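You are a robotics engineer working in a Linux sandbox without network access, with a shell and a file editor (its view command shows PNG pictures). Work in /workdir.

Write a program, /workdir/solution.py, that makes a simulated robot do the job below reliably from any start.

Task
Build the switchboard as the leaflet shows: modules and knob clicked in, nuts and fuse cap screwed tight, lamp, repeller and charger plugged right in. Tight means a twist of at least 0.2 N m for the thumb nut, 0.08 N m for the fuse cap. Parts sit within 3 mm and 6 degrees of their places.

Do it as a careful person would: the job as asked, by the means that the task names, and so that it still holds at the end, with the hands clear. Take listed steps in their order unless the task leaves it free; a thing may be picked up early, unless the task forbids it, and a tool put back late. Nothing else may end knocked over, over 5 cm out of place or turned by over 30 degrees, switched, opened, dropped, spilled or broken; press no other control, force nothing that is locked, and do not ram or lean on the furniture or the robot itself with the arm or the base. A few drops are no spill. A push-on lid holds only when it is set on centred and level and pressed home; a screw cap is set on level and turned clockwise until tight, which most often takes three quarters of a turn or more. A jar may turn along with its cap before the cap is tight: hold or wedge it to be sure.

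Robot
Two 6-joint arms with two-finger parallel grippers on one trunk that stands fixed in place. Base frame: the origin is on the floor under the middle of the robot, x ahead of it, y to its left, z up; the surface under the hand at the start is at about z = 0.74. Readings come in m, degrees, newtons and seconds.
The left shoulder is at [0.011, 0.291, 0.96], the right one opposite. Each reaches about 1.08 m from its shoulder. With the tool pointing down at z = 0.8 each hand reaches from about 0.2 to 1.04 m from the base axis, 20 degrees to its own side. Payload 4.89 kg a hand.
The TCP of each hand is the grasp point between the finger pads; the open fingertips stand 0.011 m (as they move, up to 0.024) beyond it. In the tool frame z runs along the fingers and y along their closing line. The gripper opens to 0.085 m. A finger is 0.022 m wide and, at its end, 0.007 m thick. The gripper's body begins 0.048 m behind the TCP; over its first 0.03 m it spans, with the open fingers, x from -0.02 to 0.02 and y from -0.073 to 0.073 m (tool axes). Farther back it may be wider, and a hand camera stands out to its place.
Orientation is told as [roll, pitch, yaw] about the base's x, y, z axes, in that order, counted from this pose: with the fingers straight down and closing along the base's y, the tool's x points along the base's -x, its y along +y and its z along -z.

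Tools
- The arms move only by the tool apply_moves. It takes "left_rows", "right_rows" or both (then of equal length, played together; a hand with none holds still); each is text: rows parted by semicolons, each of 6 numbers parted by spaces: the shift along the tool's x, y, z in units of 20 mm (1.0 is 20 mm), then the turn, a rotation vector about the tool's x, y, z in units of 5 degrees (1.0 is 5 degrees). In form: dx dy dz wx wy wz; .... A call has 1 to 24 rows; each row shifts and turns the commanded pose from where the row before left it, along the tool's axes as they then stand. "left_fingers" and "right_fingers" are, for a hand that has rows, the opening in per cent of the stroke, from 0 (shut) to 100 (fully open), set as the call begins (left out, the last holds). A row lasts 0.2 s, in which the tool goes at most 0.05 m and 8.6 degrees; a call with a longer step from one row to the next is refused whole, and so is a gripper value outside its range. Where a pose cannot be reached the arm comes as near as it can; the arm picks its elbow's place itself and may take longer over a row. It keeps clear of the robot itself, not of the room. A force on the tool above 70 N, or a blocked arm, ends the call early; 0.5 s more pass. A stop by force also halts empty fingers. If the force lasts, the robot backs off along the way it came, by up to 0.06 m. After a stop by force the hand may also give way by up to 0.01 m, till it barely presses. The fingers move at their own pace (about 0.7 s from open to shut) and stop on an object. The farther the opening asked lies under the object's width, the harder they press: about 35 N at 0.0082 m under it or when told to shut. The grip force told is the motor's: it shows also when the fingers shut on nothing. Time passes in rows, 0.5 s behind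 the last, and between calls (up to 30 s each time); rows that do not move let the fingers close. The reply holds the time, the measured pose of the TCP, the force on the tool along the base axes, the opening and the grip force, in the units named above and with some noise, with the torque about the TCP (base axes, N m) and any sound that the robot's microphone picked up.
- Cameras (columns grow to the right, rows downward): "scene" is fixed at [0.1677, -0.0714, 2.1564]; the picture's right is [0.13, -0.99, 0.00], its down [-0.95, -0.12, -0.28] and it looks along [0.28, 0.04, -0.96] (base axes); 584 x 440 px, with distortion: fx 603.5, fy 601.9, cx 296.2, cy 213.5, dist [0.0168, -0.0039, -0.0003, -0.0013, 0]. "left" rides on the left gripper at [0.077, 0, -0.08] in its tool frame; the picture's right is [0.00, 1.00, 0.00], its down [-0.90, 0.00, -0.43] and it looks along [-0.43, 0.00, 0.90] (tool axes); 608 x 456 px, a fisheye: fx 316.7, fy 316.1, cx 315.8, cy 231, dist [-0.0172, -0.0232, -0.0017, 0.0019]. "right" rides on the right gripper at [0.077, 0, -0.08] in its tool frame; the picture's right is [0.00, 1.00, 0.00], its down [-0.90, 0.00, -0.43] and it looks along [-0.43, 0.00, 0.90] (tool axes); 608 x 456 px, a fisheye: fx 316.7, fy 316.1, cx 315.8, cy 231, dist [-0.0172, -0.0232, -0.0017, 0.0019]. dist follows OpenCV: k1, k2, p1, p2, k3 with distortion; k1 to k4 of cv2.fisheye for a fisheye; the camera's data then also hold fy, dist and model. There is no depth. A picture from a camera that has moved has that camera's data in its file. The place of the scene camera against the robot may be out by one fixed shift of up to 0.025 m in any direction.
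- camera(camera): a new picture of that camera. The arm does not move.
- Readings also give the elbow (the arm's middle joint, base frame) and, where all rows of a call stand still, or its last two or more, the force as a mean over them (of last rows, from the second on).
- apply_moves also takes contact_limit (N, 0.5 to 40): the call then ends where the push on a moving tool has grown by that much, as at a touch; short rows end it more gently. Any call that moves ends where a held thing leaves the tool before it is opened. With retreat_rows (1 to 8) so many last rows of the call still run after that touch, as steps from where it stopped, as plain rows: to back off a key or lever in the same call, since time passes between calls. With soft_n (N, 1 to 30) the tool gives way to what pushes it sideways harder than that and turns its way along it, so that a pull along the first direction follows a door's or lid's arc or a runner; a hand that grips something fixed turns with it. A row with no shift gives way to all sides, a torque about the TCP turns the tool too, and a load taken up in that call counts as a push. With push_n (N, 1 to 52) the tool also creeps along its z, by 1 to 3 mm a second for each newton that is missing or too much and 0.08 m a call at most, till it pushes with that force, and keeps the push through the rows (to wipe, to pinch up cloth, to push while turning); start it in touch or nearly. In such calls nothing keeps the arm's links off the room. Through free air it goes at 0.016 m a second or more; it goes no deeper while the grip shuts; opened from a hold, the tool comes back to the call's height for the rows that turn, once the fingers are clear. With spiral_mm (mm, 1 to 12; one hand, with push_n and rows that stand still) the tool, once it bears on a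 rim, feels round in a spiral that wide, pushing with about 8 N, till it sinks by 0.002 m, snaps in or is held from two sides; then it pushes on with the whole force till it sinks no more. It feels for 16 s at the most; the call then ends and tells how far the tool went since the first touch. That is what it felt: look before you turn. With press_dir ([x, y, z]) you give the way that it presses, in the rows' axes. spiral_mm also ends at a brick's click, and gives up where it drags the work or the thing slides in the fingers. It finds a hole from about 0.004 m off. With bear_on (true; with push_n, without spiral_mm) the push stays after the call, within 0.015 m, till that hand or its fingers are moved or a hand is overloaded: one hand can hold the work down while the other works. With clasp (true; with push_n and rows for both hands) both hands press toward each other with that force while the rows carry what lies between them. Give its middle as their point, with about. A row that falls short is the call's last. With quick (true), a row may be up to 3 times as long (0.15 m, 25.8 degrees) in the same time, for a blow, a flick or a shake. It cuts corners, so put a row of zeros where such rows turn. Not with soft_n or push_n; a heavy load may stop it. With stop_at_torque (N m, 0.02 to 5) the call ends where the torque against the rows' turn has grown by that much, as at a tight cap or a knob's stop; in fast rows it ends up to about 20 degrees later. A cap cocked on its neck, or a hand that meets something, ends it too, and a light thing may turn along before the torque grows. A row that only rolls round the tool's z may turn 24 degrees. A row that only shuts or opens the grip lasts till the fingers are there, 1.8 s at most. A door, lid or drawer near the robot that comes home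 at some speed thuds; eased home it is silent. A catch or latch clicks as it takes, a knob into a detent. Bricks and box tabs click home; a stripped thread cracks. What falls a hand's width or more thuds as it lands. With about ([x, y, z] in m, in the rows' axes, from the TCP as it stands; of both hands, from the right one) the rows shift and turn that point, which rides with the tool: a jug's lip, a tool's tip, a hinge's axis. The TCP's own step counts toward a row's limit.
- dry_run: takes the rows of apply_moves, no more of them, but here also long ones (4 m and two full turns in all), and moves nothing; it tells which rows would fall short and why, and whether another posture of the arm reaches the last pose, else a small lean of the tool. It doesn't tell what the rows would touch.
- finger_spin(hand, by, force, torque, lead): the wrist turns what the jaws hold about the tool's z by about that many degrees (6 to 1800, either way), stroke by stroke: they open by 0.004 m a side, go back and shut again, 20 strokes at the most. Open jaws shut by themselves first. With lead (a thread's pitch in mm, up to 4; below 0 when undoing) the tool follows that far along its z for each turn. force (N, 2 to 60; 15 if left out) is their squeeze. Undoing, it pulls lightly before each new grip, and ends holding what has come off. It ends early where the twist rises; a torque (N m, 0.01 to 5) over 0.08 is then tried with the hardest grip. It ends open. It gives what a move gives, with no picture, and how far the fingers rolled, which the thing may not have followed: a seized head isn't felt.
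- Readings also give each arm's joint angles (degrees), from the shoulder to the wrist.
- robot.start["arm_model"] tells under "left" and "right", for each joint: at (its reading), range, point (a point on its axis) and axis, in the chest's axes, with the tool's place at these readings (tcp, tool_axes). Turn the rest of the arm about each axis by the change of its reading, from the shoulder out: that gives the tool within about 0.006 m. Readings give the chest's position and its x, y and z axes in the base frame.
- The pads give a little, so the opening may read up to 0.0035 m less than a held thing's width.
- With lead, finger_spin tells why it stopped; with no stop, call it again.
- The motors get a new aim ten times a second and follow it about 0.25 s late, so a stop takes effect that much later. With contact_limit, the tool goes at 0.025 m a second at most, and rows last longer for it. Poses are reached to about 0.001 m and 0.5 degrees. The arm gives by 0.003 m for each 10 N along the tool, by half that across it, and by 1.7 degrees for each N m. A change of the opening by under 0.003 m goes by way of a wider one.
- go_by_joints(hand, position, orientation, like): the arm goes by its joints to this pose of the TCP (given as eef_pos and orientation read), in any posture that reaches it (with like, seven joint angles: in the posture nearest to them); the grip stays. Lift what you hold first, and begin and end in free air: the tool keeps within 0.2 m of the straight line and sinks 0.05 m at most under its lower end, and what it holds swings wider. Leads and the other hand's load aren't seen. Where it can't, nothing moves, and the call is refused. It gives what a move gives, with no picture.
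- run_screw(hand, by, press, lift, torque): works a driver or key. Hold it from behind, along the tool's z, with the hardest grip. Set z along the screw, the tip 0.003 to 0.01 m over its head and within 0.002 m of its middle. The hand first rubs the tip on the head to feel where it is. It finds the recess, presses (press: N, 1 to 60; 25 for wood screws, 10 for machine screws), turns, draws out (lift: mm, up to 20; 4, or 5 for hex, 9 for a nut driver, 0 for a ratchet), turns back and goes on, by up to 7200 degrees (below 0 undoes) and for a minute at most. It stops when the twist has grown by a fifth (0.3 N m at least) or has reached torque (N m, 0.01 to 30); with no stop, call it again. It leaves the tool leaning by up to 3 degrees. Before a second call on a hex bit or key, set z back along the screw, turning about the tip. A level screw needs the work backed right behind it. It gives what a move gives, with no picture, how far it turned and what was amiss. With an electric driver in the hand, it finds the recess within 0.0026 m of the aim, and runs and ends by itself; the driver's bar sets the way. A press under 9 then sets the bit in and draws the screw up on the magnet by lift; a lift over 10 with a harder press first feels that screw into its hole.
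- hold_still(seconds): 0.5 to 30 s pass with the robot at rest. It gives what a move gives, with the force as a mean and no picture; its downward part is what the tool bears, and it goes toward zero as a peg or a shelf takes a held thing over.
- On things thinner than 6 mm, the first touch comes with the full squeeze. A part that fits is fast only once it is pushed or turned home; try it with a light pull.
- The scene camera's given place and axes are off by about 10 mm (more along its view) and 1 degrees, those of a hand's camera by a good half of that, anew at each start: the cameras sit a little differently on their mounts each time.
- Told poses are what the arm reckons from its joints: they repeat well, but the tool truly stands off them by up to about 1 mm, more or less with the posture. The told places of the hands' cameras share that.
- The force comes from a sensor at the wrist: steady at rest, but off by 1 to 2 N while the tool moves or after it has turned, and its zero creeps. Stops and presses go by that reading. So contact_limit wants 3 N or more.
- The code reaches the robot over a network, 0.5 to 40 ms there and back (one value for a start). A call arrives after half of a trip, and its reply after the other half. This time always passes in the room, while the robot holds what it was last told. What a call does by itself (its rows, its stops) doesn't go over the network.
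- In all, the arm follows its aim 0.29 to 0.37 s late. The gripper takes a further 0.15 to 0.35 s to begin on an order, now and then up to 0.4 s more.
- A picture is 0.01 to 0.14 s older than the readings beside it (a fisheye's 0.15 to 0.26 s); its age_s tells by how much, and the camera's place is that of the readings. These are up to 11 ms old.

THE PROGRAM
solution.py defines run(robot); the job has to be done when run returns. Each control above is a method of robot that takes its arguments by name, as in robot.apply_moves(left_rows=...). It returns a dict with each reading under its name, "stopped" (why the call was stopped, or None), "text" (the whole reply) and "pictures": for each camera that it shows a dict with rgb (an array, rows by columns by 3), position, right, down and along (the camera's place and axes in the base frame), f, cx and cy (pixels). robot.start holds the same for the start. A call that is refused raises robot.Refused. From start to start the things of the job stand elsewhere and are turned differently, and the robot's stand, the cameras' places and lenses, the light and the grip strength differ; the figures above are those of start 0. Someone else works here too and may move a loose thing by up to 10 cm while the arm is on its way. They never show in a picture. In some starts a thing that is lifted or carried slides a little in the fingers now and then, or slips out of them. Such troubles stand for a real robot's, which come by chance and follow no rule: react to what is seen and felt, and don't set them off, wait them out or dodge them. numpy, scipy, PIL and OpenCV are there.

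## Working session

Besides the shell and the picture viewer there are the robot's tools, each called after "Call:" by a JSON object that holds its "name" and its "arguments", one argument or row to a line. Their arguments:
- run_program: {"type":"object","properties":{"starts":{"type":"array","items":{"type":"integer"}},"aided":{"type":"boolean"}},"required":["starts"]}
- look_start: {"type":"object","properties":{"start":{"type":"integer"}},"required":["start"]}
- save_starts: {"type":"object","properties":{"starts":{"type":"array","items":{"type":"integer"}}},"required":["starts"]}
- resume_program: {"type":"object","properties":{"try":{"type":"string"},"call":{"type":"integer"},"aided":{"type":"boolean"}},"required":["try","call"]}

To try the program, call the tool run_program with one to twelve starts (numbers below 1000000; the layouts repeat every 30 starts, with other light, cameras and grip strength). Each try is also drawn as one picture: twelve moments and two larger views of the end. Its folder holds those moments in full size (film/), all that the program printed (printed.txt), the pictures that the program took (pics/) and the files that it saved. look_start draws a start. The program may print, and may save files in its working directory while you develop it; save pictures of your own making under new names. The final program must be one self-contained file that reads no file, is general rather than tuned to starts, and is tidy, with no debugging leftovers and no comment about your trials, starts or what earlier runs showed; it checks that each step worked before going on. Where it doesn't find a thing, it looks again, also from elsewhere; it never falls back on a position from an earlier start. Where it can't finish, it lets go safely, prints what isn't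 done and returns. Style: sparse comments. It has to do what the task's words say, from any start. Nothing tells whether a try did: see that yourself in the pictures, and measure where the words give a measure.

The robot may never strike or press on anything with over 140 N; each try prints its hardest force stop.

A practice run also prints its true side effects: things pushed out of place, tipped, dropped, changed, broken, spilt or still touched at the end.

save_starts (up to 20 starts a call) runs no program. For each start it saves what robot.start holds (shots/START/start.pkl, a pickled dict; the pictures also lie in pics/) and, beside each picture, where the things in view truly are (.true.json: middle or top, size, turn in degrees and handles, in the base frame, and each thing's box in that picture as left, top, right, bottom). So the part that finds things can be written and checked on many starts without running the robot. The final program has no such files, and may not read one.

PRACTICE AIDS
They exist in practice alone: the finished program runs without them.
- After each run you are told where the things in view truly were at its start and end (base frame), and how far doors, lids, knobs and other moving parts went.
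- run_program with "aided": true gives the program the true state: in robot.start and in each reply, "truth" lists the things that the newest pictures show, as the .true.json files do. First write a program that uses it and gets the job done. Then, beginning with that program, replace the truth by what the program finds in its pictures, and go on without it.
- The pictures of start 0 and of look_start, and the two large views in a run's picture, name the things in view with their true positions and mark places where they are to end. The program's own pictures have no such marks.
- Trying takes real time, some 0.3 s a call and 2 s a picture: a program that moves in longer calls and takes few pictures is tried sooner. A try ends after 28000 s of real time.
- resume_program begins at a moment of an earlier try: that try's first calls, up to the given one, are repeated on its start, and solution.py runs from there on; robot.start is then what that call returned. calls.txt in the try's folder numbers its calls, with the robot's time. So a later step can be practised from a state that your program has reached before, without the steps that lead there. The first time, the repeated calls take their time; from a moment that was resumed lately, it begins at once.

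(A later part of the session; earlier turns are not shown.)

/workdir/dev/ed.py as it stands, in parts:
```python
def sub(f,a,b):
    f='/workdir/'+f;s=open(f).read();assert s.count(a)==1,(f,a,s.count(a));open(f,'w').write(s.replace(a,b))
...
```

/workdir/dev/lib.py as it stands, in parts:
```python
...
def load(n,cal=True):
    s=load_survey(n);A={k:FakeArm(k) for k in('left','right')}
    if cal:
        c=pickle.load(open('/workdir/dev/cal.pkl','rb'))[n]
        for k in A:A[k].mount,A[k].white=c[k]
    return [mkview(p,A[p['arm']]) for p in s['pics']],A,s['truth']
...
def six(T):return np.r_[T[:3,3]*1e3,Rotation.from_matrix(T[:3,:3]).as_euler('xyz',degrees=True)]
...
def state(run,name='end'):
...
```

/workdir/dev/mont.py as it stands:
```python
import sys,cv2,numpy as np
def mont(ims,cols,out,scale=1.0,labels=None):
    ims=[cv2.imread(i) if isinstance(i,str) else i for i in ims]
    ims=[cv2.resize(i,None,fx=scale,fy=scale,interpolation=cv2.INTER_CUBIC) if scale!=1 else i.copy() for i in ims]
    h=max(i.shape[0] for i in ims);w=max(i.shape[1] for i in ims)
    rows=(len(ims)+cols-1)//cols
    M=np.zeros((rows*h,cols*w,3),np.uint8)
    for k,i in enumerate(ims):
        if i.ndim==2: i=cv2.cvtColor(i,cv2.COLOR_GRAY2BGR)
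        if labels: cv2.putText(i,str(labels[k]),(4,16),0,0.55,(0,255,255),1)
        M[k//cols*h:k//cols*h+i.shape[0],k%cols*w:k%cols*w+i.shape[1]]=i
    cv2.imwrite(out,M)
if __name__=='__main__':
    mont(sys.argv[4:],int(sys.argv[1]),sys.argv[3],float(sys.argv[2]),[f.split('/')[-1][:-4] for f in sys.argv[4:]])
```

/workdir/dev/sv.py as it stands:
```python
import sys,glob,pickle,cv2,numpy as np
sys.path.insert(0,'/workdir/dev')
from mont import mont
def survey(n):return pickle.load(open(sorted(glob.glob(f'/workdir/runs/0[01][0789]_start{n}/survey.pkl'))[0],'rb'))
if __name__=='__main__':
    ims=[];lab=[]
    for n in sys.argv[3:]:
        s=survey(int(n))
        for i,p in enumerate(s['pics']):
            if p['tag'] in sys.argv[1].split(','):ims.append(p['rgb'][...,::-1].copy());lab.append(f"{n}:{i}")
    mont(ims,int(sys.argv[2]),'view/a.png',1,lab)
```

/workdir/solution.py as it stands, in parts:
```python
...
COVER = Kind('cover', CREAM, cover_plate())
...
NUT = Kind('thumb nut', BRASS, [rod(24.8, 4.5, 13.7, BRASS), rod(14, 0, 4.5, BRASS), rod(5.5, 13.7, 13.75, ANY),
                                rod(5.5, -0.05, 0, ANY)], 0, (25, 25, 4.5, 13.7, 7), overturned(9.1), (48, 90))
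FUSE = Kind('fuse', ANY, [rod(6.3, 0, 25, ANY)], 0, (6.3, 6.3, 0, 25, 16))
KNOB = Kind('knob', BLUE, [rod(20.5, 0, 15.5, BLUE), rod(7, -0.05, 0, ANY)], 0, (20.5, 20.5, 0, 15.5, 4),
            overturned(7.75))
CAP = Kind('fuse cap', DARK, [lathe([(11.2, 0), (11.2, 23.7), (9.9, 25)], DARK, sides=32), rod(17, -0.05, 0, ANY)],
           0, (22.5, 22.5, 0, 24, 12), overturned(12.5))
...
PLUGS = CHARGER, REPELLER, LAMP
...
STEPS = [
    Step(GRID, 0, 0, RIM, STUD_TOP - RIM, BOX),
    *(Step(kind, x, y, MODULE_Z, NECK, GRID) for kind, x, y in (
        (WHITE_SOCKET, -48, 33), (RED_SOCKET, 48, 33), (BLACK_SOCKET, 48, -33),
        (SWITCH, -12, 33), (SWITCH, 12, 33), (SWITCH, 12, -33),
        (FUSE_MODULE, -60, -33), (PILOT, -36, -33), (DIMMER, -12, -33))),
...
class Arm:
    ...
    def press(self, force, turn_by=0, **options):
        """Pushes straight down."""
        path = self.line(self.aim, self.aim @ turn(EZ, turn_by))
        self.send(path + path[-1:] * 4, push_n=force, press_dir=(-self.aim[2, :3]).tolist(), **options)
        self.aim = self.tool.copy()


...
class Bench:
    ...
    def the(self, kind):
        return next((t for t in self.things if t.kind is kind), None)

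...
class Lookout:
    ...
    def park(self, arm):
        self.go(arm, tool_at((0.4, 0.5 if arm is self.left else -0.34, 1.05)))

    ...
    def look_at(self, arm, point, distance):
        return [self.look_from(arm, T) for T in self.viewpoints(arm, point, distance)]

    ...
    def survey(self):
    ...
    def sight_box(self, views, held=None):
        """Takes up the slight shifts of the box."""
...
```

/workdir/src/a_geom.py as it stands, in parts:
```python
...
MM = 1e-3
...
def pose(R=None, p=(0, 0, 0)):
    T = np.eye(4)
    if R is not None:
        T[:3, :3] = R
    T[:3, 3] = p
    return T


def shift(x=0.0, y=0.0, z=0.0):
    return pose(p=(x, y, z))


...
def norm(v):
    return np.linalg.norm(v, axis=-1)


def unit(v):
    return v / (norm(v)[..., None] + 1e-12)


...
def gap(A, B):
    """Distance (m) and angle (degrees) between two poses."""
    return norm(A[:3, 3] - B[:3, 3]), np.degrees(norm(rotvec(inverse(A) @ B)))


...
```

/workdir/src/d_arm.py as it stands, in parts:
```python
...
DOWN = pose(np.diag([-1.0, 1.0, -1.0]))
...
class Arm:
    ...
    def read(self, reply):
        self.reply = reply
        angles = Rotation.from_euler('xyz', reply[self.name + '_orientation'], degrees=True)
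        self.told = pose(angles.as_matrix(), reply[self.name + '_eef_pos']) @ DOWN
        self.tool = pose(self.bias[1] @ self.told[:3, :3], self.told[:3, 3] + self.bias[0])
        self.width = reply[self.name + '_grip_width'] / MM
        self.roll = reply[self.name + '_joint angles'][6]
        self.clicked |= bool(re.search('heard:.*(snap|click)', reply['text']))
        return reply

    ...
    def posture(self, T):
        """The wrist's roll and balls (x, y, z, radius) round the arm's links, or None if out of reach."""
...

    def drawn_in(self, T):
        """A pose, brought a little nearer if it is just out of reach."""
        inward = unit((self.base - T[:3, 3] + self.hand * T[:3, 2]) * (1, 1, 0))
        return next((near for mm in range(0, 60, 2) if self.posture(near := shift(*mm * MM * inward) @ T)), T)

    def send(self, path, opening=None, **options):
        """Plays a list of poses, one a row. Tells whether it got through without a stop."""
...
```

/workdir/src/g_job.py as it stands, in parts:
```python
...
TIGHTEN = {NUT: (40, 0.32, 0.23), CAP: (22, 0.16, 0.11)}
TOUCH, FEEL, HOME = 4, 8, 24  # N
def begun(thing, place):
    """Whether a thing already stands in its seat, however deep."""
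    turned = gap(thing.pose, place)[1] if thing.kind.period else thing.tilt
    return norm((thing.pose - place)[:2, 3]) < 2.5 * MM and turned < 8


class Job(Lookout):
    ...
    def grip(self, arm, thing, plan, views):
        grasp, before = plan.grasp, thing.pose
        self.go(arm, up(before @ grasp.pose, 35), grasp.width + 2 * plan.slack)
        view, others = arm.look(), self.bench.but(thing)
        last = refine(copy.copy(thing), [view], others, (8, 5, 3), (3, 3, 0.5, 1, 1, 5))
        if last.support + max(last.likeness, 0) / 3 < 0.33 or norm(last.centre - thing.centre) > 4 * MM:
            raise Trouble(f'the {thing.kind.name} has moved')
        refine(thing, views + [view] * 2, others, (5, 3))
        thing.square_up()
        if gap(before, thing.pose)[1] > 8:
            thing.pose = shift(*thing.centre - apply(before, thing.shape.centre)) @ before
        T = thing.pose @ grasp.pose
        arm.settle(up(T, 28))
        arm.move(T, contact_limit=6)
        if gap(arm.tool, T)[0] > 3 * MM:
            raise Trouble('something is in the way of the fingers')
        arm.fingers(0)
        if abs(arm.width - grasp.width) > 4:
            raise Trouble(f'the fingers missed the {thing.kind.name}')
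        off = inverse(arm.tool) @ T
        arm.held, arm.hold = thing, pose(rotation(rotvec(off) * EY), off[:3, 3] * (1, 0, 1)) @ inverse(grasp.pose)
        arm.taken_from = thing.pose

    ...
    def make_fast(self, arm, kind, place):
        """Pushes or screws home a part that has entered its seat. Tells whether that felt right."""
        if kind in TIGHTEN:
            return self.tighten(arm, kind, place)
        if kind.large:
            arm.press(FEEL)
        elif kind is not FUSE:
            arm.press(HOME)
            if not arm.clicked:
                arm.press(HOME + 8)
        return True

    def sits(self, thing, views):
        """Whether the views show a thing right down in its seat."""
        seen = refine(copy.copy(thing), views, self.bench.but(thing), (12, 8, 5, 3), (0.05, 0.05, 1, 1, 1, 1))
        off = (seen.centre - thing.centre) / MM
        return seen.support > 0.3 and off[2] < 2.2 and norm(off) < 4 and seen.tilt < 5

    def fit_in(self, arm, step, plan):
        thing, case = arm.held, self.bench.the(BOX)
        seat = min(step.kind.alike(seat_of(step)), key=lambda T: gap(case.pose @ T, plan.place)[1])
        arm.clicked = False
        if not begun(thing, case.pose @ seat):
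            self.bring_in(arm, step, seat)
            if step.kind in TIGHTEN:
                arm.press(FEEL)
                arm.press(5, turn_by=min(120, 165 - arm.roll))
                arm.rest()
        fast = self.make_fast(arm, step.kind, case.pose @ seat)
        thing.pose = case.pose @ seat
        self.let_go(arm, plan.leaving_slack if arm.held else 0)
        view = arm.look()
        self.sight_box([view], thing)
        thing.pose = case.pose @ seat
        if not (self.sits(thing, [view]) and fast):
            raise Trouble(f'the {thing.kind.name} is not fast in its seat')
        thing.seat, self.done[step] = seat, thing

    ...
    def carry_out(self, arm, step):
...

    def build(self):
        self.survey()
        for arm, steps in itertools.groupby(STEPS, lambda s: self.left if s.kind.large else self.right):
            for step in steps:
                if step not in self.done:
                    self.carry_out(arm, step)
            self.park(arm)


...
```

```bash
cd /workdir && cat > dev/t11.py <<'EOF'
exec(open('/workdir/dev/lib.py').read())
j=state('027_start16')
D=pickle.load(open('runs/027_start16/dry.pkl','rb'))
import collections
c=collections.Counter(re.sub(r'[-\d.]+','#',t)[:260] for a,T,t in D)
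for k,v in c.most_common(12):print(v,repr(k))
EOF
python dev/t11.py
```

```text
547 'every row is in reach'
2 'right hand would fall short: row # (row #: the arm would meet the other arm; short by # m and # degrees; no clear posture reaches the last pose from here; it does with the tool turned by [#, #, #] degrees about the base axes)'
1 "right hand would fall short: row # (row #: the arm would meet the robot's body; short by # m and # degrees; no clear posture reaches the last pose from here; it does with the tool turned by [#, #, #] degrees about the base axes)"
```

```bash
cd /workdir && cat dev/lm.sh dev/lg.sh; grep -n "EVENT" runs/026_start16/log.txt | tail -12; tail -n 75 runs/026_start16/log.txt | grep -v "#    at" | cut -c1-330 | head -70
```

```text
#!/bin/bash
/workdir/dev/lg.sh $1 $2 $3 ${4:-260} | grep -v "# at"
#!/bin/bash
# lg.sh run from to  : log between two call numbers, compact
awk -v a=$2 -v b=$3 '/^[0-9]/{n=$1} n>=a&&n<=b' /workdir/runs/$1*/log.txt | sed -E "s/'//g; s/(left|right)_//g; s/, /,/g; s/stopped in row ([0-9]+) \((left|right) hand\): the force on the tool changed by as much[^\"]*/TOUCH\1/; s/; the commanded pose is now the measured one/;RESET/; s/press_dir: \[[^]]*\],//; s/camera \{[^}]*\}//; s/ +/ /g; s/the (left|right) tool went since the first touch/went/" | cut -c1-${4:-260}
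749:# EVENT detour fuse cap
764:# EVENT TROUBLE the arm fell short
777:# EVENT TROUBLE the arm fell short
784:# EVENT TROUBLE the arm fell short
#  fit check_hold [89] -0.3 -0.1 -0.0 -0.0 -0.0 0.0 s0.67
#  fit check_hold [89] 0.0 -0.1 0.4 -0.0 0.0 0.0 s0.67
#  fit check_hold [89] 0.9 -0.1 -0.5 0.0 9.8 -0.0 s0.69
#  fit sight_box [89] 0.3 -0.2 0.1 -0.0 -0.0 -0.1 s0.73
#  fit take_aim [89] -0.3 0.6 -0.0 0.0 -0.0 0.1 s0.71
386 t1084 r  {'soft_n': 30, 'right_rows': 1} p[629.6 -38.3 865. ] o[0.2, -0.3, 35.5] F[-0.1, -0.1, 0.0] M[0.01, -0.01, 0.01] w20.9 g41.7 
387 t1085 r  {'soft_n': 30, 'right_rows': 3} p[631.6 -37.  857.3] o[-0.2, 0.0, 35.5] F[-0.1, 0.0, 0.2] M[0.0, -0.02, -0.01] w20.9 g42.0 
388 t1088 r  {'contact_limit': 4, 'right_rows': 8} p[631.3 -37.1 841. ] o[-0.2, -0.1, 35.5] F[-0.2, -0.3, 0.6] M[0.06, 0.01, 0.0] w20.9 g41.7 ['heard: snap', "stopped in row 8 (right hand): the force on the tool changed by as much as was asked; the commanded pose now lies on the row's line, as far along as the tool got"]
#  insert True clicked 0.1 0.0 0.6 -0.2 -0.1 0.1
389 t1089 r  {'push_n': 24, 'press_dir': [0.0, 0.0, 1.0], 'right_rows': 5} p[631.3 -37.1 840.8] o[-0.2, -0.2, 35.5] F[-5.8, -3.6, 23.4] M[-0.02, 0.18, 0.01] w20.9 g41.6 
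390 t1092 r  {'right_fingers': 31.54, 'right_rows': 3} p[631.3 -37.2 840.9] o[-0.2, -0.1, 35.5] F[0.3, 0.1, -0.1] M[-0.01, 0.04, 0.0] w26.9 g0.0 
391 t1093 r  {'soft_n': 30, 'right_rows': 1} p[631.3 -37.2 840.9] o[-0.2, -0.1, 35.5] F[0.0, 0.1, 0.0] M[-0.02, 0.0, -0.01] w26.9 g0.1 
392 t1095 r  {'right_rows': 7} p[631.7 -37.3 895.7] o[-0.2, -0.1, 35.5] F[0.0, -0.2, -0.8] M[0.04, 0.01, -0.02] w26.9 g0.0 
393 camera {'camera': 'right'} pic 90
#  fit sight_box [90] 0.0 -0.2 0.2 -0.0 -0.0 0.1 s0.75
#  refine sits knob [90] 0.0 -0.1 1.7 -0.6 0.0 -0.1 s0.77 l0.71
# STEP 15 fuse cap
CHK s15 393
394 t1100 r  {'right_fingers': 100.0, 'right_rows': 15} p[ 446.  -413.7  844.9] o[0.4, -4.2, 47.0] F[0.1, 0.5, -0.4] M[-0.05, 0.02, -0.03] w84.7 g0.0 
395 camera {'camera': 'right'} pic 91
396 t1104 r  {'right_fingers': 100.0, 'right_rows': 16} p[ 446.9 -397.5  842.2] o[0.0, -4.6, -42.5] F[-0.2, 0.1, -0.9] M[0.04, 0.04, 0.05] w84.7 g0.0 
397 camera {'camera': 'right'} pic 92
#  refine study fuse cap [91, 92] 0.3 -2.5 -1.5 -4.8 -0.7 0.0 s0.78 l0.88
398 t1109 r  {'right_fingers': 100.0, 'right_rows': 22} p[ 444.7 -405.6  840.7] o[0.2, 10.5, 179.5] F[0.0, 1.3, -1.4] M[-0.1, 0.17, 0.07] w84.7 g0.1 
399 camera {'camera': 'right'} pic 93
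400 t1115 r  {'right_fingers': 100.0, 'right_rows': 24} p[ 444.8 -405.6  842.5] o[0.0, -4.5, 0.0] F[-0.2, 0.3, -0.8] M[-0.02, 0.02, 0.0] w84.7 g0.0 
401 t1116 r  {'right_fingers': 100.0, 'right_rows': 3} p[ 444.6 -405.9  841.5] o[0.0, -4.6, -0.1] F[0.1, -0.1, -0.6] M[0.04, 0.05, 0.02] w84.7 g0.0 
402 camera {'camera': 'right'} pic 94
#  study fuse cap 468.8 -405.4 748.5 -0.0 -84.0 -0.3
#  plan None
#  plan ('cost 2.72 lean 60 w24.5 slack 6/3', '19.4 2.7 23.2 -173.0 -60.0 180.0', '610.2 -335.9 748.0 0.0 0.0 60.0')
# EVENT detour fuse cap
403 t1120 r  {'right_fingers': 42.79, 'right_rows': 8} p[ 447.6 -402.2  806.1] o[-6.7, -23.7, -0.2] F[-0.2, -0.3, -0.2] M[0.1, 0.02, 0.03] w36.7 g0.1 
404 camera {'camera': 'right'} pic 95
#  refine grip fuse cap [95] 2.4 -0.2 1.4 0.5 -3.4 -0.1 s0.82 l0.75
#  refine grip fuse cap [91, 92, 93, 94, 95, 95] 2.1 -0.1 0.9 0.1 -4.6 -0.4 s0.79 l0.85
405 t1121 r  {'soft_n': 30, 'right_rows': 1} p[ 447.6 -402.2  806.2] o[-6.7, -23.7, -0.3] F[-0.1, 0.0, 0.1] M[0.01, -0.02, 0.0] w36.7 g0.2 
406 t1122 r  {'soft_n': 30, 'right_rows': 4} p[ 445.3 -402.7  799.1] o[-7.1, -29.3, -0.1] F[0.1, -0.4, 0.2] M[0.06, 0.03, 0.03] w36.7 g0.1 
407 t1123 r  {'soft_n': 30, 'right_rows': 2} p[ 445.1 -402.6  799.1] o[-7.2, -29.9, -0.1] F[-0.2, 0.4, -0.2] M[-0.05, -0.05, -0.02] w36.7 g0.1 
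408 t1125 r  {'contact_limit': 6, 'right_rows': 2} p[ 444.8 -402.3  770.4] o[-7.1, -29.8, -0.1] F[0.2, 0.0, 0.0] M[-0.01, 0.05, 0.0] w36.7 g0.1 
409 t1126 r  {'right_fingers': 0.0, 'right_rows': 3} p[ 444.9 -402.4  770.1] o[-7.1, -29.8, -0.1] F[0.4, -0.1, -0.2] M[0.0, 0.05, 0.0] w22.8 g41.7 
410 t1128 r  {'right_rows': 4} p[ 445.1 -402.5  790.1] o[-7.1, -29.8, -0.1] F[0.2, -0.2, -1.3] M[-0.01, -0.06, -0.01] w22.8 g42.1 
411 t1129 r  {'right_rows': 24} p[ 445.1 -402.5  790.1] o[-7.1, -29.8, -0.1] F[0.0, -0.4, -1.0] M[0.01, -0.07, 0.01] w22.8 g41.3 
412 t1130 r  {'right_rows': 1} p[ 445.1 -402.5  790.1] o[-7.1, -29.8, -0.1] F[0.0, -0.3, -1.0] M[-0.01, -0.07, 0.0] w22.8 g41.7 
413 t1130 r  {'right_rows': 24} p[ 445.1 -402.5  790.1] o[-7.1, -29.8, -0.1] F[0.3, -0.3, -1.0] M[-0.01, -0.03, 0.0] w22.8 g41.9 
414 t1131 r  {'right_rows': 1} p[ 445.1 -402.5  790.1] o[-7.1, -29.8, -0.1] F[0.3, -0.2, -0.9] M[-0.01, -0.02, -0.01] w22.8 g41.6 
# EVENT TROUBLE the arm fell short
415 t1132 r  {'right_rows': 4} p[ 445.1 -402.5  790.1] o[-7.1, -29.8, -0.1] F[0.2, -0.5, -0.9] M[0.02, -0.03, 0.02] w22.8 g42.2 
416 t1133 r  {'right_rows': 24} p[ 445.1 -402.5  790.1] o[-7.1, -29.8, -0.1] F[0.0, -0.4, -0.9] M[0.02, -0.06, 0.02] w22.8 g42.1 
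417 t1134 r  {'right_rows': 1} p[ 445.1 -402.5  790.1] o[-7.1, -29.8, -0.1] F[0.4, -0.4, -0.9] M[0.02, -0.01, 0.01] w22.8 g41.8 
418 t1135 r  {'right_rows': 24} p[ 445.1 -402.5  790.1] o[-7.1, -29.8, -0.1] F[0.2, -0.5, -0.8] M[0.03, -0.03, 0.02] w22.8 g41.7 
419 t1136 r  {'right_rows': 1} p[ 445.1 -402.5  790.1] o[-7.1, -29.8, -0.1] F[0.2, -0.6, -0.9] M[0.05, -0.03, 0.02] w22.8 g41.6 
420 t1138 r  {'contact_limit': 4, 'right_rows': 24} p[ 445.2 -402.4  769.9] o[-7.2, -29.9, -0.1] F[0.4, 0.3, 1.3] M[-0.01, 0.01, 0.01] w22.8 g41.1 ["stopped in row 7 (right hand): the force on the tool changed by as much as was asked; the commanded pose now lies on the row's line, as far along as the tool got"]
421 t1140 r  {'right_fingers': 33.76, 'right_rows': 3} p[ 445.1 -402.4  769.9] o[-7.2, -29.9, -0.1] F[0.0, 0.1, 0.5] M[0.02, 0.04, 0.01] w28.8 g0.1 
422 t1141 r  {'soft_n': 30, 'right_rows': 1} p[ 445.1 -402.4  769.9] o[-7.2, -29.9, -0.1] F[0.0, -0.1, 0.0] M[0.01, 0.0, 0.01] w28.8 g0.0 
423 t1142 r  {'right_rows': 7} p[ 444.2 -402.5  788. ] o[-7.2, -29.9, -0.1] F[0.0, 0.2, -0.4] M[-0.04, -0.02, -0.05] w28.8 g0.1 
# STEP 15 fuse cap
424 t1144 r  {'right_fingers': 100.0, 'right_rows': 18} p[ 444.2 -402.5  788. ] o[-7.2, -29.9, -0.1] F[0.0, 0.3, -0.1] M[-0.04, -0.01, -0.06] w85.2 g0.0 
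425 t1144 r  {'right_fingers': 100.0, 'right_rows': 18} p[ 444.2 -402.5  788. ] o[-7.2, -29.9, -0.1] F[0.0, 0.0, -0.3] M[-0.01, -0.03, -0.03] w85.2 g0.2 
# EVENT TROUBLE the arm fell short
426 t1146 r  {'right_fingers': 100.0, 'right_rows': 3} p[ 444.2 -402.5  788. ] o[-7.2, -29.9, -0.1] F[0.2, 0.0, -0.1] M[0.0, 0.0, -0.04] w85.2 g0.1 
427 t1147 r  {'soft_n': 30, 'right_rows': 1} p[ 444.2 -402.5  788. ] o[-7.2, -29.9, -0.1] F[0.0, -0.2, -0.1] M[0.02, 0.0, 0.01] w85.2 g0.1 
428 t1148 r  {'right_rows': 7} p[ 444.2 -402.5  788. ] o[-7.2, -29.9, -0.1] F[0.0, -0.1, 0.2] M[0.01, 0.02, 0.01] w85.2 g0.1 
# STEP 15 fuse cap
429 t1148 r  {'right_fingers': 100.0, 'right_rows': 18} p[ 444.2 -402.5  788. ] o[-7.2, -29.9, -0.1] F[-0.2, -0.1, 0.1] M[0.02, -0.01, 0.0] w85.2 g0.1 
430 t1149 r  {'right_fingers': 100.0, 'right_rows': 18} p[ 444.2 -402.5  788. ] o[-7.2, -29.9, -0.1] F[0.0, 0.1, 0.2] M[-0.01, 0.01, -0.01] w85.2 g0.0 
# EVENT TROUBLE the arm fell short
431 t1151 r  {'right_fingers': 100.0, 'right_rows': 3} p[ 444.2 -402.5  788. ] o[-7.2, -29.9, -0.1] F[0.1, 0.3, 0.0] M[-0.03, 0.02, -0.03] w85.2 g0.2 
432 t1152 r  {'soft_n': 30, 'right_rows': 1} p[ 444.2 -402.5  788. ] o[-7.2, -29.9, -0.1] F[0.0, 0.1, 0.1] M[-0.02, 0.02, -0.02] w85.2 g0.0 
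433 t1152 r  {'right_rows': 7} p[ 444.2 -402.5  788. ] o[-7.2, -29.9, -0.1] F[0.0, -0.2, 0.0] M[0.02, 0.01, 0.02] w85.2 g0.1 
```

```bash
cd /workdir && cat > dev/t11.py <<'EOF'
exec(open('/workdir/dev/lib.py').read())
j=state('027_start16')
D=pickle.load(open('runs/027_start16/dry.pkl','rb'))
a=j.right
print(a.base,a.offsets,a.upper,a.fore,a.wrist,a.hand)
def info(T):
    p=a.posture(T);return np.r_[norm(p[1][2,:3]-a.base),p[0],p[1][0,:3]-a.base,p[1][1,:3]-a.base,p[1][2,:3]-a.base] if p else None
T=pose(Rotation.from_euler('xyz',[-7.1,-29.8,-.1],degrees=True).as_matrix(),[.4451,-.4025,.790])@DOWN
print('stuck',info(T))
R=sorted([(info(T)[0],i) for i,(n,T,t) in enumerate(D) if n=='right'])
for r,i in R[:16]:print(six(D[i][1]@DOWN).round(),info(D[i][1]),D[i][2][:100])
for n,T,t in D:
    if 'every' not in t:print(six(T@DOWN).round(),info(T),t)
m=j.robot.start['arm_model']['right'];print(m)
EOF
python dev/t11.py
```

```text
[ 0.06 -0.42  0.96] [0.01 0.01 0.13] 0.4249977253762913 0.3919857735341231 0.10000955000000002 0.24206452
stuck None
[ 369.  -81.  920.    0.   53. -113.] [   0.17 -132.45    0.23    0.14    0.12    0.13    0.15    0.04    0.16    0.      0.05] every row is in reach
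[ 409. -508.  862.    0.   61.  118.] [  0.17 147.01   0.24   0.11   0.03   0.17   0.11  -0.07   0.16  -0.04  -0.06] every row is in reach
[ 486. -415.  946.    0.   46. -162.] [   0.18 -130.03    0.25   -0.05    0.17    0.18    0.02    0.1     0.1    -0.1     0.11] every row is in reach
[ 422. -377.  812.   -0.  -56.  -41.] [  0.18 -35.07   0.2    0.18   0.     0.12   0.16  -0.09   0.16   0.02  -0.08] every row is in reach
[ 327. -375.  831.   -0.    2.  -14.] [ 0.19  5.99  0.28  0.04  0.13  0.16  0.08  0.12  0.13 -0.06  0.12] every row is in reach
[ 348. -334.  823.    0.    4. -105.] [  0.19 -91.27   0.28   0.07   0.12   0.17   0.1    0.1    0.15  -0.05   0.1 ] every row is in reach
[ 405. -358.  773.    0.   -9.   37.] [ 0.19 54.5   0.31  0.04  0.07  0.2   0.08  0.04  0.17 -0.07  0.04] every row is in reach
[ 286. -325.  792.    0.   14.   38.] [ 0.19 38.17  0.27  0.13  0.09  0.15  0.13  0.09  0.17 -0.01  0.09] every row is in reach
[354. -35. 859.   0. -64.  60.] [ 0.19 22.1   0.18  0.18  0.02  0.12  0.18 -0.09  0.17  0.04 -0.08] every row is in reach
[374. -88. 784.   0.  58. -99.] [   0.2  -104.44    0.28    0.11   -0.04    0.17    0.13   -0.07    0.18   -0.01   -0.07] every row is in reach
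[ 384. -432.  810.   -0.   -4.    5.] [ 0.2  33.3   0.31 -0.01  0.11  0.2   0.04  0.08  0.15 -0.09  0.09] every row is in reach
[ 302. -218.  826.    0.   18.  141.] [  0.2  113.5    0.18   0.25   0.11   0.08   0.19   0.08   0.16   0.07   0.08] every row is in reach
[ 413. -301.  836.    0.  -27.  -33.] [  0.2  -38.95   0.25   0.18   0.11   0.15   0.16   0.05   0.19   0.02   0.06] every row is in reach
[ 396. -526.  876.    0.  -57.  -84.] [  0.21 -66.14   0.31   0.11   0.06   0.2    0.11   0.01   0.2   -0.04   0.01] every row is in reach
[ 446. -314.  883.    0.   25. -148.] [   0.21 -134.38    0.29    0.05    0.16    0.19    0.08    0.11    0.17   -0.06    0.11] every row is in reach
[312.   1. 927.   0. -66.  92.] [ 0.21 63.31  0.26  0.18  0.08  0.15  0.17  0.02  0.2   0.04  0.03] every row is in reach
[307. 220. 781.   0.  21. 161.] [ 0.58 96.9   0.16  0.67  0.06  0.11  0.56  0.04  0.25  0.52  0.04] right hand would fall short: row 11 (row 11: the arm would meet the other arm; short by 0.02 m and 6.0 degrees; no clear posture reaches the last pose from here; it does with the tool turned by [13.0, -4.0, 5.0] degrees about the base axes)
[877. -35. 989.  -0. -66. -38.] [  0.74 -43.67   0.63   0.53   0.13   0.56   0.48   0.05   0.65   0.36   0.06] right hand would fall short: row 7 (row 7: the arm would meet the robot's body; short by 0.012 m and 3.0 degrees; no clear posture reaches the last pose from here; it does with the tool turned by [9.0, 12.0, 0.0] degrees about the base axes)
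[283. 169. 931.   0. -28. -49.] [   0.61 -117.64    0.14    0.68    0.2     0.1     0.57    0.21    0.24    0.52    0.21] right hand would fall short: row 7 (row 7: the arm would meet the other arm; short by 0.018 m and 2.0 degrees; no clear posture reaches the last pose from here; it does with the tool turned by [2.0, 14.0, -5.0] degrees about the base axes)
{'at': [-23.86, -4.65, 0.0, 109.52, 104.91, 89.89, -23.83], 'range': [[-170.0, 170.0], [-95.0, 112.0], [0.0, 0.0], [2.0, 164.0], [-66.0, 273.0], [-170.0, 170.0], [-175.0, 175.0]], 'point': [[0.06, -0.42, 0.0], [0.1158, -0.2938, 0.0], [0.1158, -0.2938, 0.0], [0.0313, -0.3997, 0.4236], [0.3778, -0.5529, 0.323], [0.4292, -0.4368, 0.323], [0.5208, -0.4771, 0.223]], 'axis': [[0.0, 0.0, 1.0], [0.4045, 0.9145, 0.0], [0.0, 0.0, 0.0], [0.4045, 0.9145, 0.0], [-0.4045, -0.9145, 0.0], [-0.9145, 0.4045, -0.0006], [0.0014, 0.0016, -1.0]], 'slides': [False, False, False, False, False, False, False], 'tcp': [0.521, -0.4768, 0.081], 'tool_axes': [[-1.0, 0.0005, -0.0014], [0.0005, 1.0, 0.0016], [0.0014, 0.0016, -1.0]]}
```

```bash
cd /workdir && cat > dev/t11.py <<'EOF'
exec(open('/workdir/dev/lib.py').read())
j=state('027_start16')
self=a=j.right
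def rr(T):
        z = T[:3, 2]
        wrist = T[:3, 3] - self.hand * z
        span = wrist - self.base
        a = np.arctan2(span[1], span[0]) - np.arcsin(self.offsets[2] / norm(span[:2]))
        ahead, side = np.array([np.cos(a), np.sin(a), 0]), np.array([-np.sin(a), np.cos(a), 0])
        axis = unit(np.cross(z, side))
        end = wrist - self.wrist * axis - self.offsets[2] * side
        reach = norm(end - self.base)
        rise = np.arcsin((end - self.base)[2] / reach) + np.arccos(
            (self.upper ** 2 + reach ** 2 - self.fore ** 2) / (2 * self.upper * reach))
        el=180-np.degrees(np.arccos((self.upper**2+self.fore**2-reach**2)/2/self.upper/self.fore))
        return reach,norm(span[:2]),90-np.degrees(rise),el,np.degrees(a)
for z in (.77,.79):
  T=pose(Rotation.from_euler('xyz',[-7.1,-29.8,-.1],degrees=True).as_matrix(),[.4451,-.4025,z])@DOWN
  print('stuck',rr(T))
D=pickle.load(open('runs/027_start16/dry.pkl','rb'))
X=np.array([rr(T) for n,T,t in D if n=='right']);print(X.min(0),X.max(0))
print(rr(j.right.tool),j.robot.start['right_joint angles'],rr(pose(np.eye(3),j.robot.start['right_eef_pos'])@DOWN))
import glob
for n in range(30):
    s=pickle.load(open(f'shots/{n}/start.pkl','rb'));print(n,s['arm_model']['right']['point'][0],s['chest position'],end=' | ')
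EOF
python dev/t11.py
```

```text
stuck (np.float64(0.1512924776761689), np.float64(0.26979442421458066), np.float64(35.072916027684904), np.float64(159.15914541506362), np.float64(-19.676860329856684))
stuck (np.float64(0.1483384878090767), np.float64(0.26979442421458066), np.float64(27.54567393224169), np.float64(159.59124647860696), np.float64(-19.676860329856684))
[  0.17   0.26 -37.91  14.3  -79.49] [  0.81   0.92  81.95 156.15  66.34]
(np.float64(0.39937118755413176), np.float64(0.34900713832054503), np.float64(-22.879830125879863), np.float64(121.63912314857765), np.float64(-9.446506674738375)) [-23.9, -4.7, 0.0, 109.5, 104.9, 89.9, -23.8] (np.float64(0.47232733241424335), np.float64(0.4642874971394341), np.float64(-4.647140782689561), np.float64(109.49324862646817), np.float64(-23.824707955725632))
0 [0.06, -0.42, 0.0] [0.0001, -0.0002, 0.9598] | 1 [0.06, -0.42, 0.0] [0.0001, 0.0, 0.9599] | 2 [0.06, -0.42, 0.0] [-0.0, 0.0, 0.96] | 3 [0.06, -0.42, 0.0] [-0.0, -0.0, 0.96] | 4 [0.06, -0.42, 0.0] [-0.0002, -0.0, 0.96] | 5 [0.06, -0.42, 0.0] [-0.0, -0.0002, 0.9599] | 6 [0.06, -0.42, 0.0] [0.0002, -0.0002, 0.9599] | 7 [0.06, -0.42, 0.0] [0.0001, -0.0, 0.96] | 8 [0.06, -0.42, 0.0] [-0.0, -0.0, 0.9601] | 9 [0.06, -0.42, 0.0] [0.0, 0.0, 0.96] | 10 [0.06, -0.42, 0.0] [-0.0001, 0.0001, 0.96] | 11 [0.06, -0.42, 0.0] [0.0, 0.0, 0.9599] | 12 [0.06, -0.42, 0.0] [-0.0001, -0.0, 0.9602] | 13 [0.06, -0.42, 0.0] [-0.0002, -0.0, 0.9598] | 14 [0.06, -0.42, 0.0] [-0.0001, 0.0, 0.9599] | 15 [0.06, -0.42, 0.0] [-0.0002, 0.0, 0.9602] | 16 [0.06, -0.42, 0.0] [0.0002, 0.0001, 0.9599] | 17 [0.06, -0.42, 0.0] [0.0001, 0.0, 0.9601] | 18 [0.06, -0.42, 0.0] [0.0, -0.0001, 0.9599] | 19 [0.06, -0.42, 0.0] [-0.0001, 0.0001, 0.9602] | 20 [0.06, -0.42, 0.0] [-0.0001, 0.0001, 0.9602] | 21 [0.06, -0.42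, 0.0] [-0.0002, 0.0001, 0.9599] | 22 [0.06, -0.42, 0.0] [0.0001, 0.0002, 0.9599] | 23 [0.06, -0.42, 0.0] [-0.0001, 0.0, 0.96] | 24 [0.06, -0.42, 0.0] [0.0, -0.0, 0.96] | 25 [0.06, -0.42, 0.0] [0.0, 0.0001, 0.9599] | 26 [0.06, -0.42, 0.0] [0.0003, 0.0, 0.9601] | 27 [0.06, -0.42, 0.0] [-0.0, 0.0002, 0.9601] | 28 [0.06, -0.42, 0.0] [0.0001, -0.0003, 0.96] | 29 [0.06, -0.42, 0.0] [-0.0002, 0.0001, 0.9599] | 
```

```bash
cd /workdir && cat dev/ed.py dev/build.py && PYTHONPATH=dev python - <<'EOF'
from ed import *
sub('src/d_arm.py','''    def drawn_in(self, T):
        """A pose, brought a little nearer if it is just out of reach."""
        inward = unit((self.base - T[:3, 3] + self.hand * T[:3, 2]) * (1, 1, 0))
        return next((near for mm in range(0, 60, 2) if self.posture(near := shift(*mm * MM * inward) @ T)), T)
''','''    def drawn_in(self, T):
        """A pose, shifted a little if it is just too far or too near for the arm."""
        inward = unit((self.base - T[:3, 3] + self.hand * T[:3, 2]) * (1, 1, 0))
        shifted = (shift(*mm * MM * inward) @ T for mm in sorted(range(-60, 61, 2), key=abs))
        return next(filter(self.posture, shifted), T)
''')
sub('src/g_job.py','''        if gap(before, thing.pose)[1] > 8:
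''','''        if gap(before, thing.pose)[1] > 8 or not arm.posture(thing.pose @ grasp.pose):
''')
sub('src/d_arm.py','''        self.clicked |= bool(re.search('heard:.*(snap|click)', reply['text']))
''','''        for sound in re.findall('snap|click|pop', ' '.join(re.findall('heard:.*', reply['text']))):
            self.clicked = sound != 'pop'
''')
EOF
grep -h "heard" runs/02[56]*/log.txt | grep -o "heard: [^']*" | sort | uniq -c
```

```text
def sub(f,a,b):
    f='/workdir/'+f;s=open(f).read();assert s.count(a)==1,(f,a,s.count(a));open(f,'w').write(s.replace(a,b))
def between(f,a,b,new):
    f='/workdir/'+f;s=open(f).read();assert s.count(a)==1,(f,a,s.count(a));i=s.index(a);j=s.index(b,i) if b else len(s);open(f,'w').write(s[:i]+new+s[j:])
"""build.py [exp.py [run_folder checkpoint]]"""
import glob,sys,pickle,base64
src=''.join(open(f).read() for f in sorted(glob.glob('/workdir/src/*.py')))
if len(sys.argv)>1:
    h=open('/workdir/dev/harness.py').read()
    if len(sys.argv)>2:
        c=pickle.load(open(f'/workdir/runs/{sys.argv[2]}/chk.pkl','rb'))[sys.argv[3]];print('resume at call',c['n'])
        h=h.replace('#STATE','STATE=_pk.loads(_b64.b64decode(%r))'%base64.b64encode(pickle.dumps(c)))
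    src+='\n\n'+h+open(sys.argv[1]).read()
open('/workdir/solution.py','w').write(src)
     95 heard: snap
      1 heard: thud
```

```bash
cd /workdir && PYTHONPATH=dev python - <<'EOF'
from ed import *
sub('src/g_job.py','''        if kind.large:
            arm.press(FEEL)
        elif kind is not FUSE:
            arm.press(HOME)
            if not arm.clicked:
                arm.press(HOME + 8)
        return True
''','''        if kind is FUSE:
            return True
        arm.press(FEEL if kind.large else HOME)
        if not (kind.large or arm.clicked):
            arm.press(HOME + 8)
        return kind.large or arm.clicked
''')
sub('src/g_job.py','''        arm.clicked = False
        if not begun(thing, case.pose @ seat):
''','''        arm.clicked, retaken = False, begun(thing, case.pose @ seat)
        if not retaken:
''')
sub('src/g_job.py','''        fast = self.make_fast(arm, step.kind, case.pose @ seat)
''','''        fast = self.make_fast(arm, step.kind, case.pose @ seat) or (retaken and step.kind not in TIGHTEN)
''')
sub('src/g_job.py','''    def build(self):
        self.survey()
        for arm, steps in itertools.groupby(STEPS, lambda s: self.left if s.kind.large else self.right):
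            for step in steps:
                if step not in self.done:
                    self.carry_out(arm, step)
            self.park(arm)
''','''    def inspect(self):
        """Looks the board over, and counts as not done what has come out of its seat."""
        views = self.look_at(self.right, self.bench.the(COVER).centre, 0.25)
        self.sight_box(views)
        for step, thing in list(self.done.items()):
            if step.kind in (NUT, KNOB, CAP, *PLUGS) and not self.sits(thing, views):
                self.done.pop(step).seat = None

    def work(self):
        for arm, steps in itertools.groupby(STEPS, lambda s: self.left if s.kind.large else self.right):
            for step in steps:
                if step not in self.done:
                    self.carry_out(arm, step)
            self.park(arm)

    def build(self):
        self.survey()
        self.work()
''')
EOF
cat > dev/e0.py <<'EOF'
_b=Job.build
def _bb(j):
    _b(j);d=dict(j.done);s={t:t.seat for t in d.values()}
    try:j.inspect()
    finally:
        j.done=d
        for t in s:t.seat=s[t]
        j.park(j.right)
Job.build=_bb
EOF
python dev/build.py dev/e0.py && python -c "import ast;ast.parse(open('solution.py').read())"
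```

```text
(no output)
```

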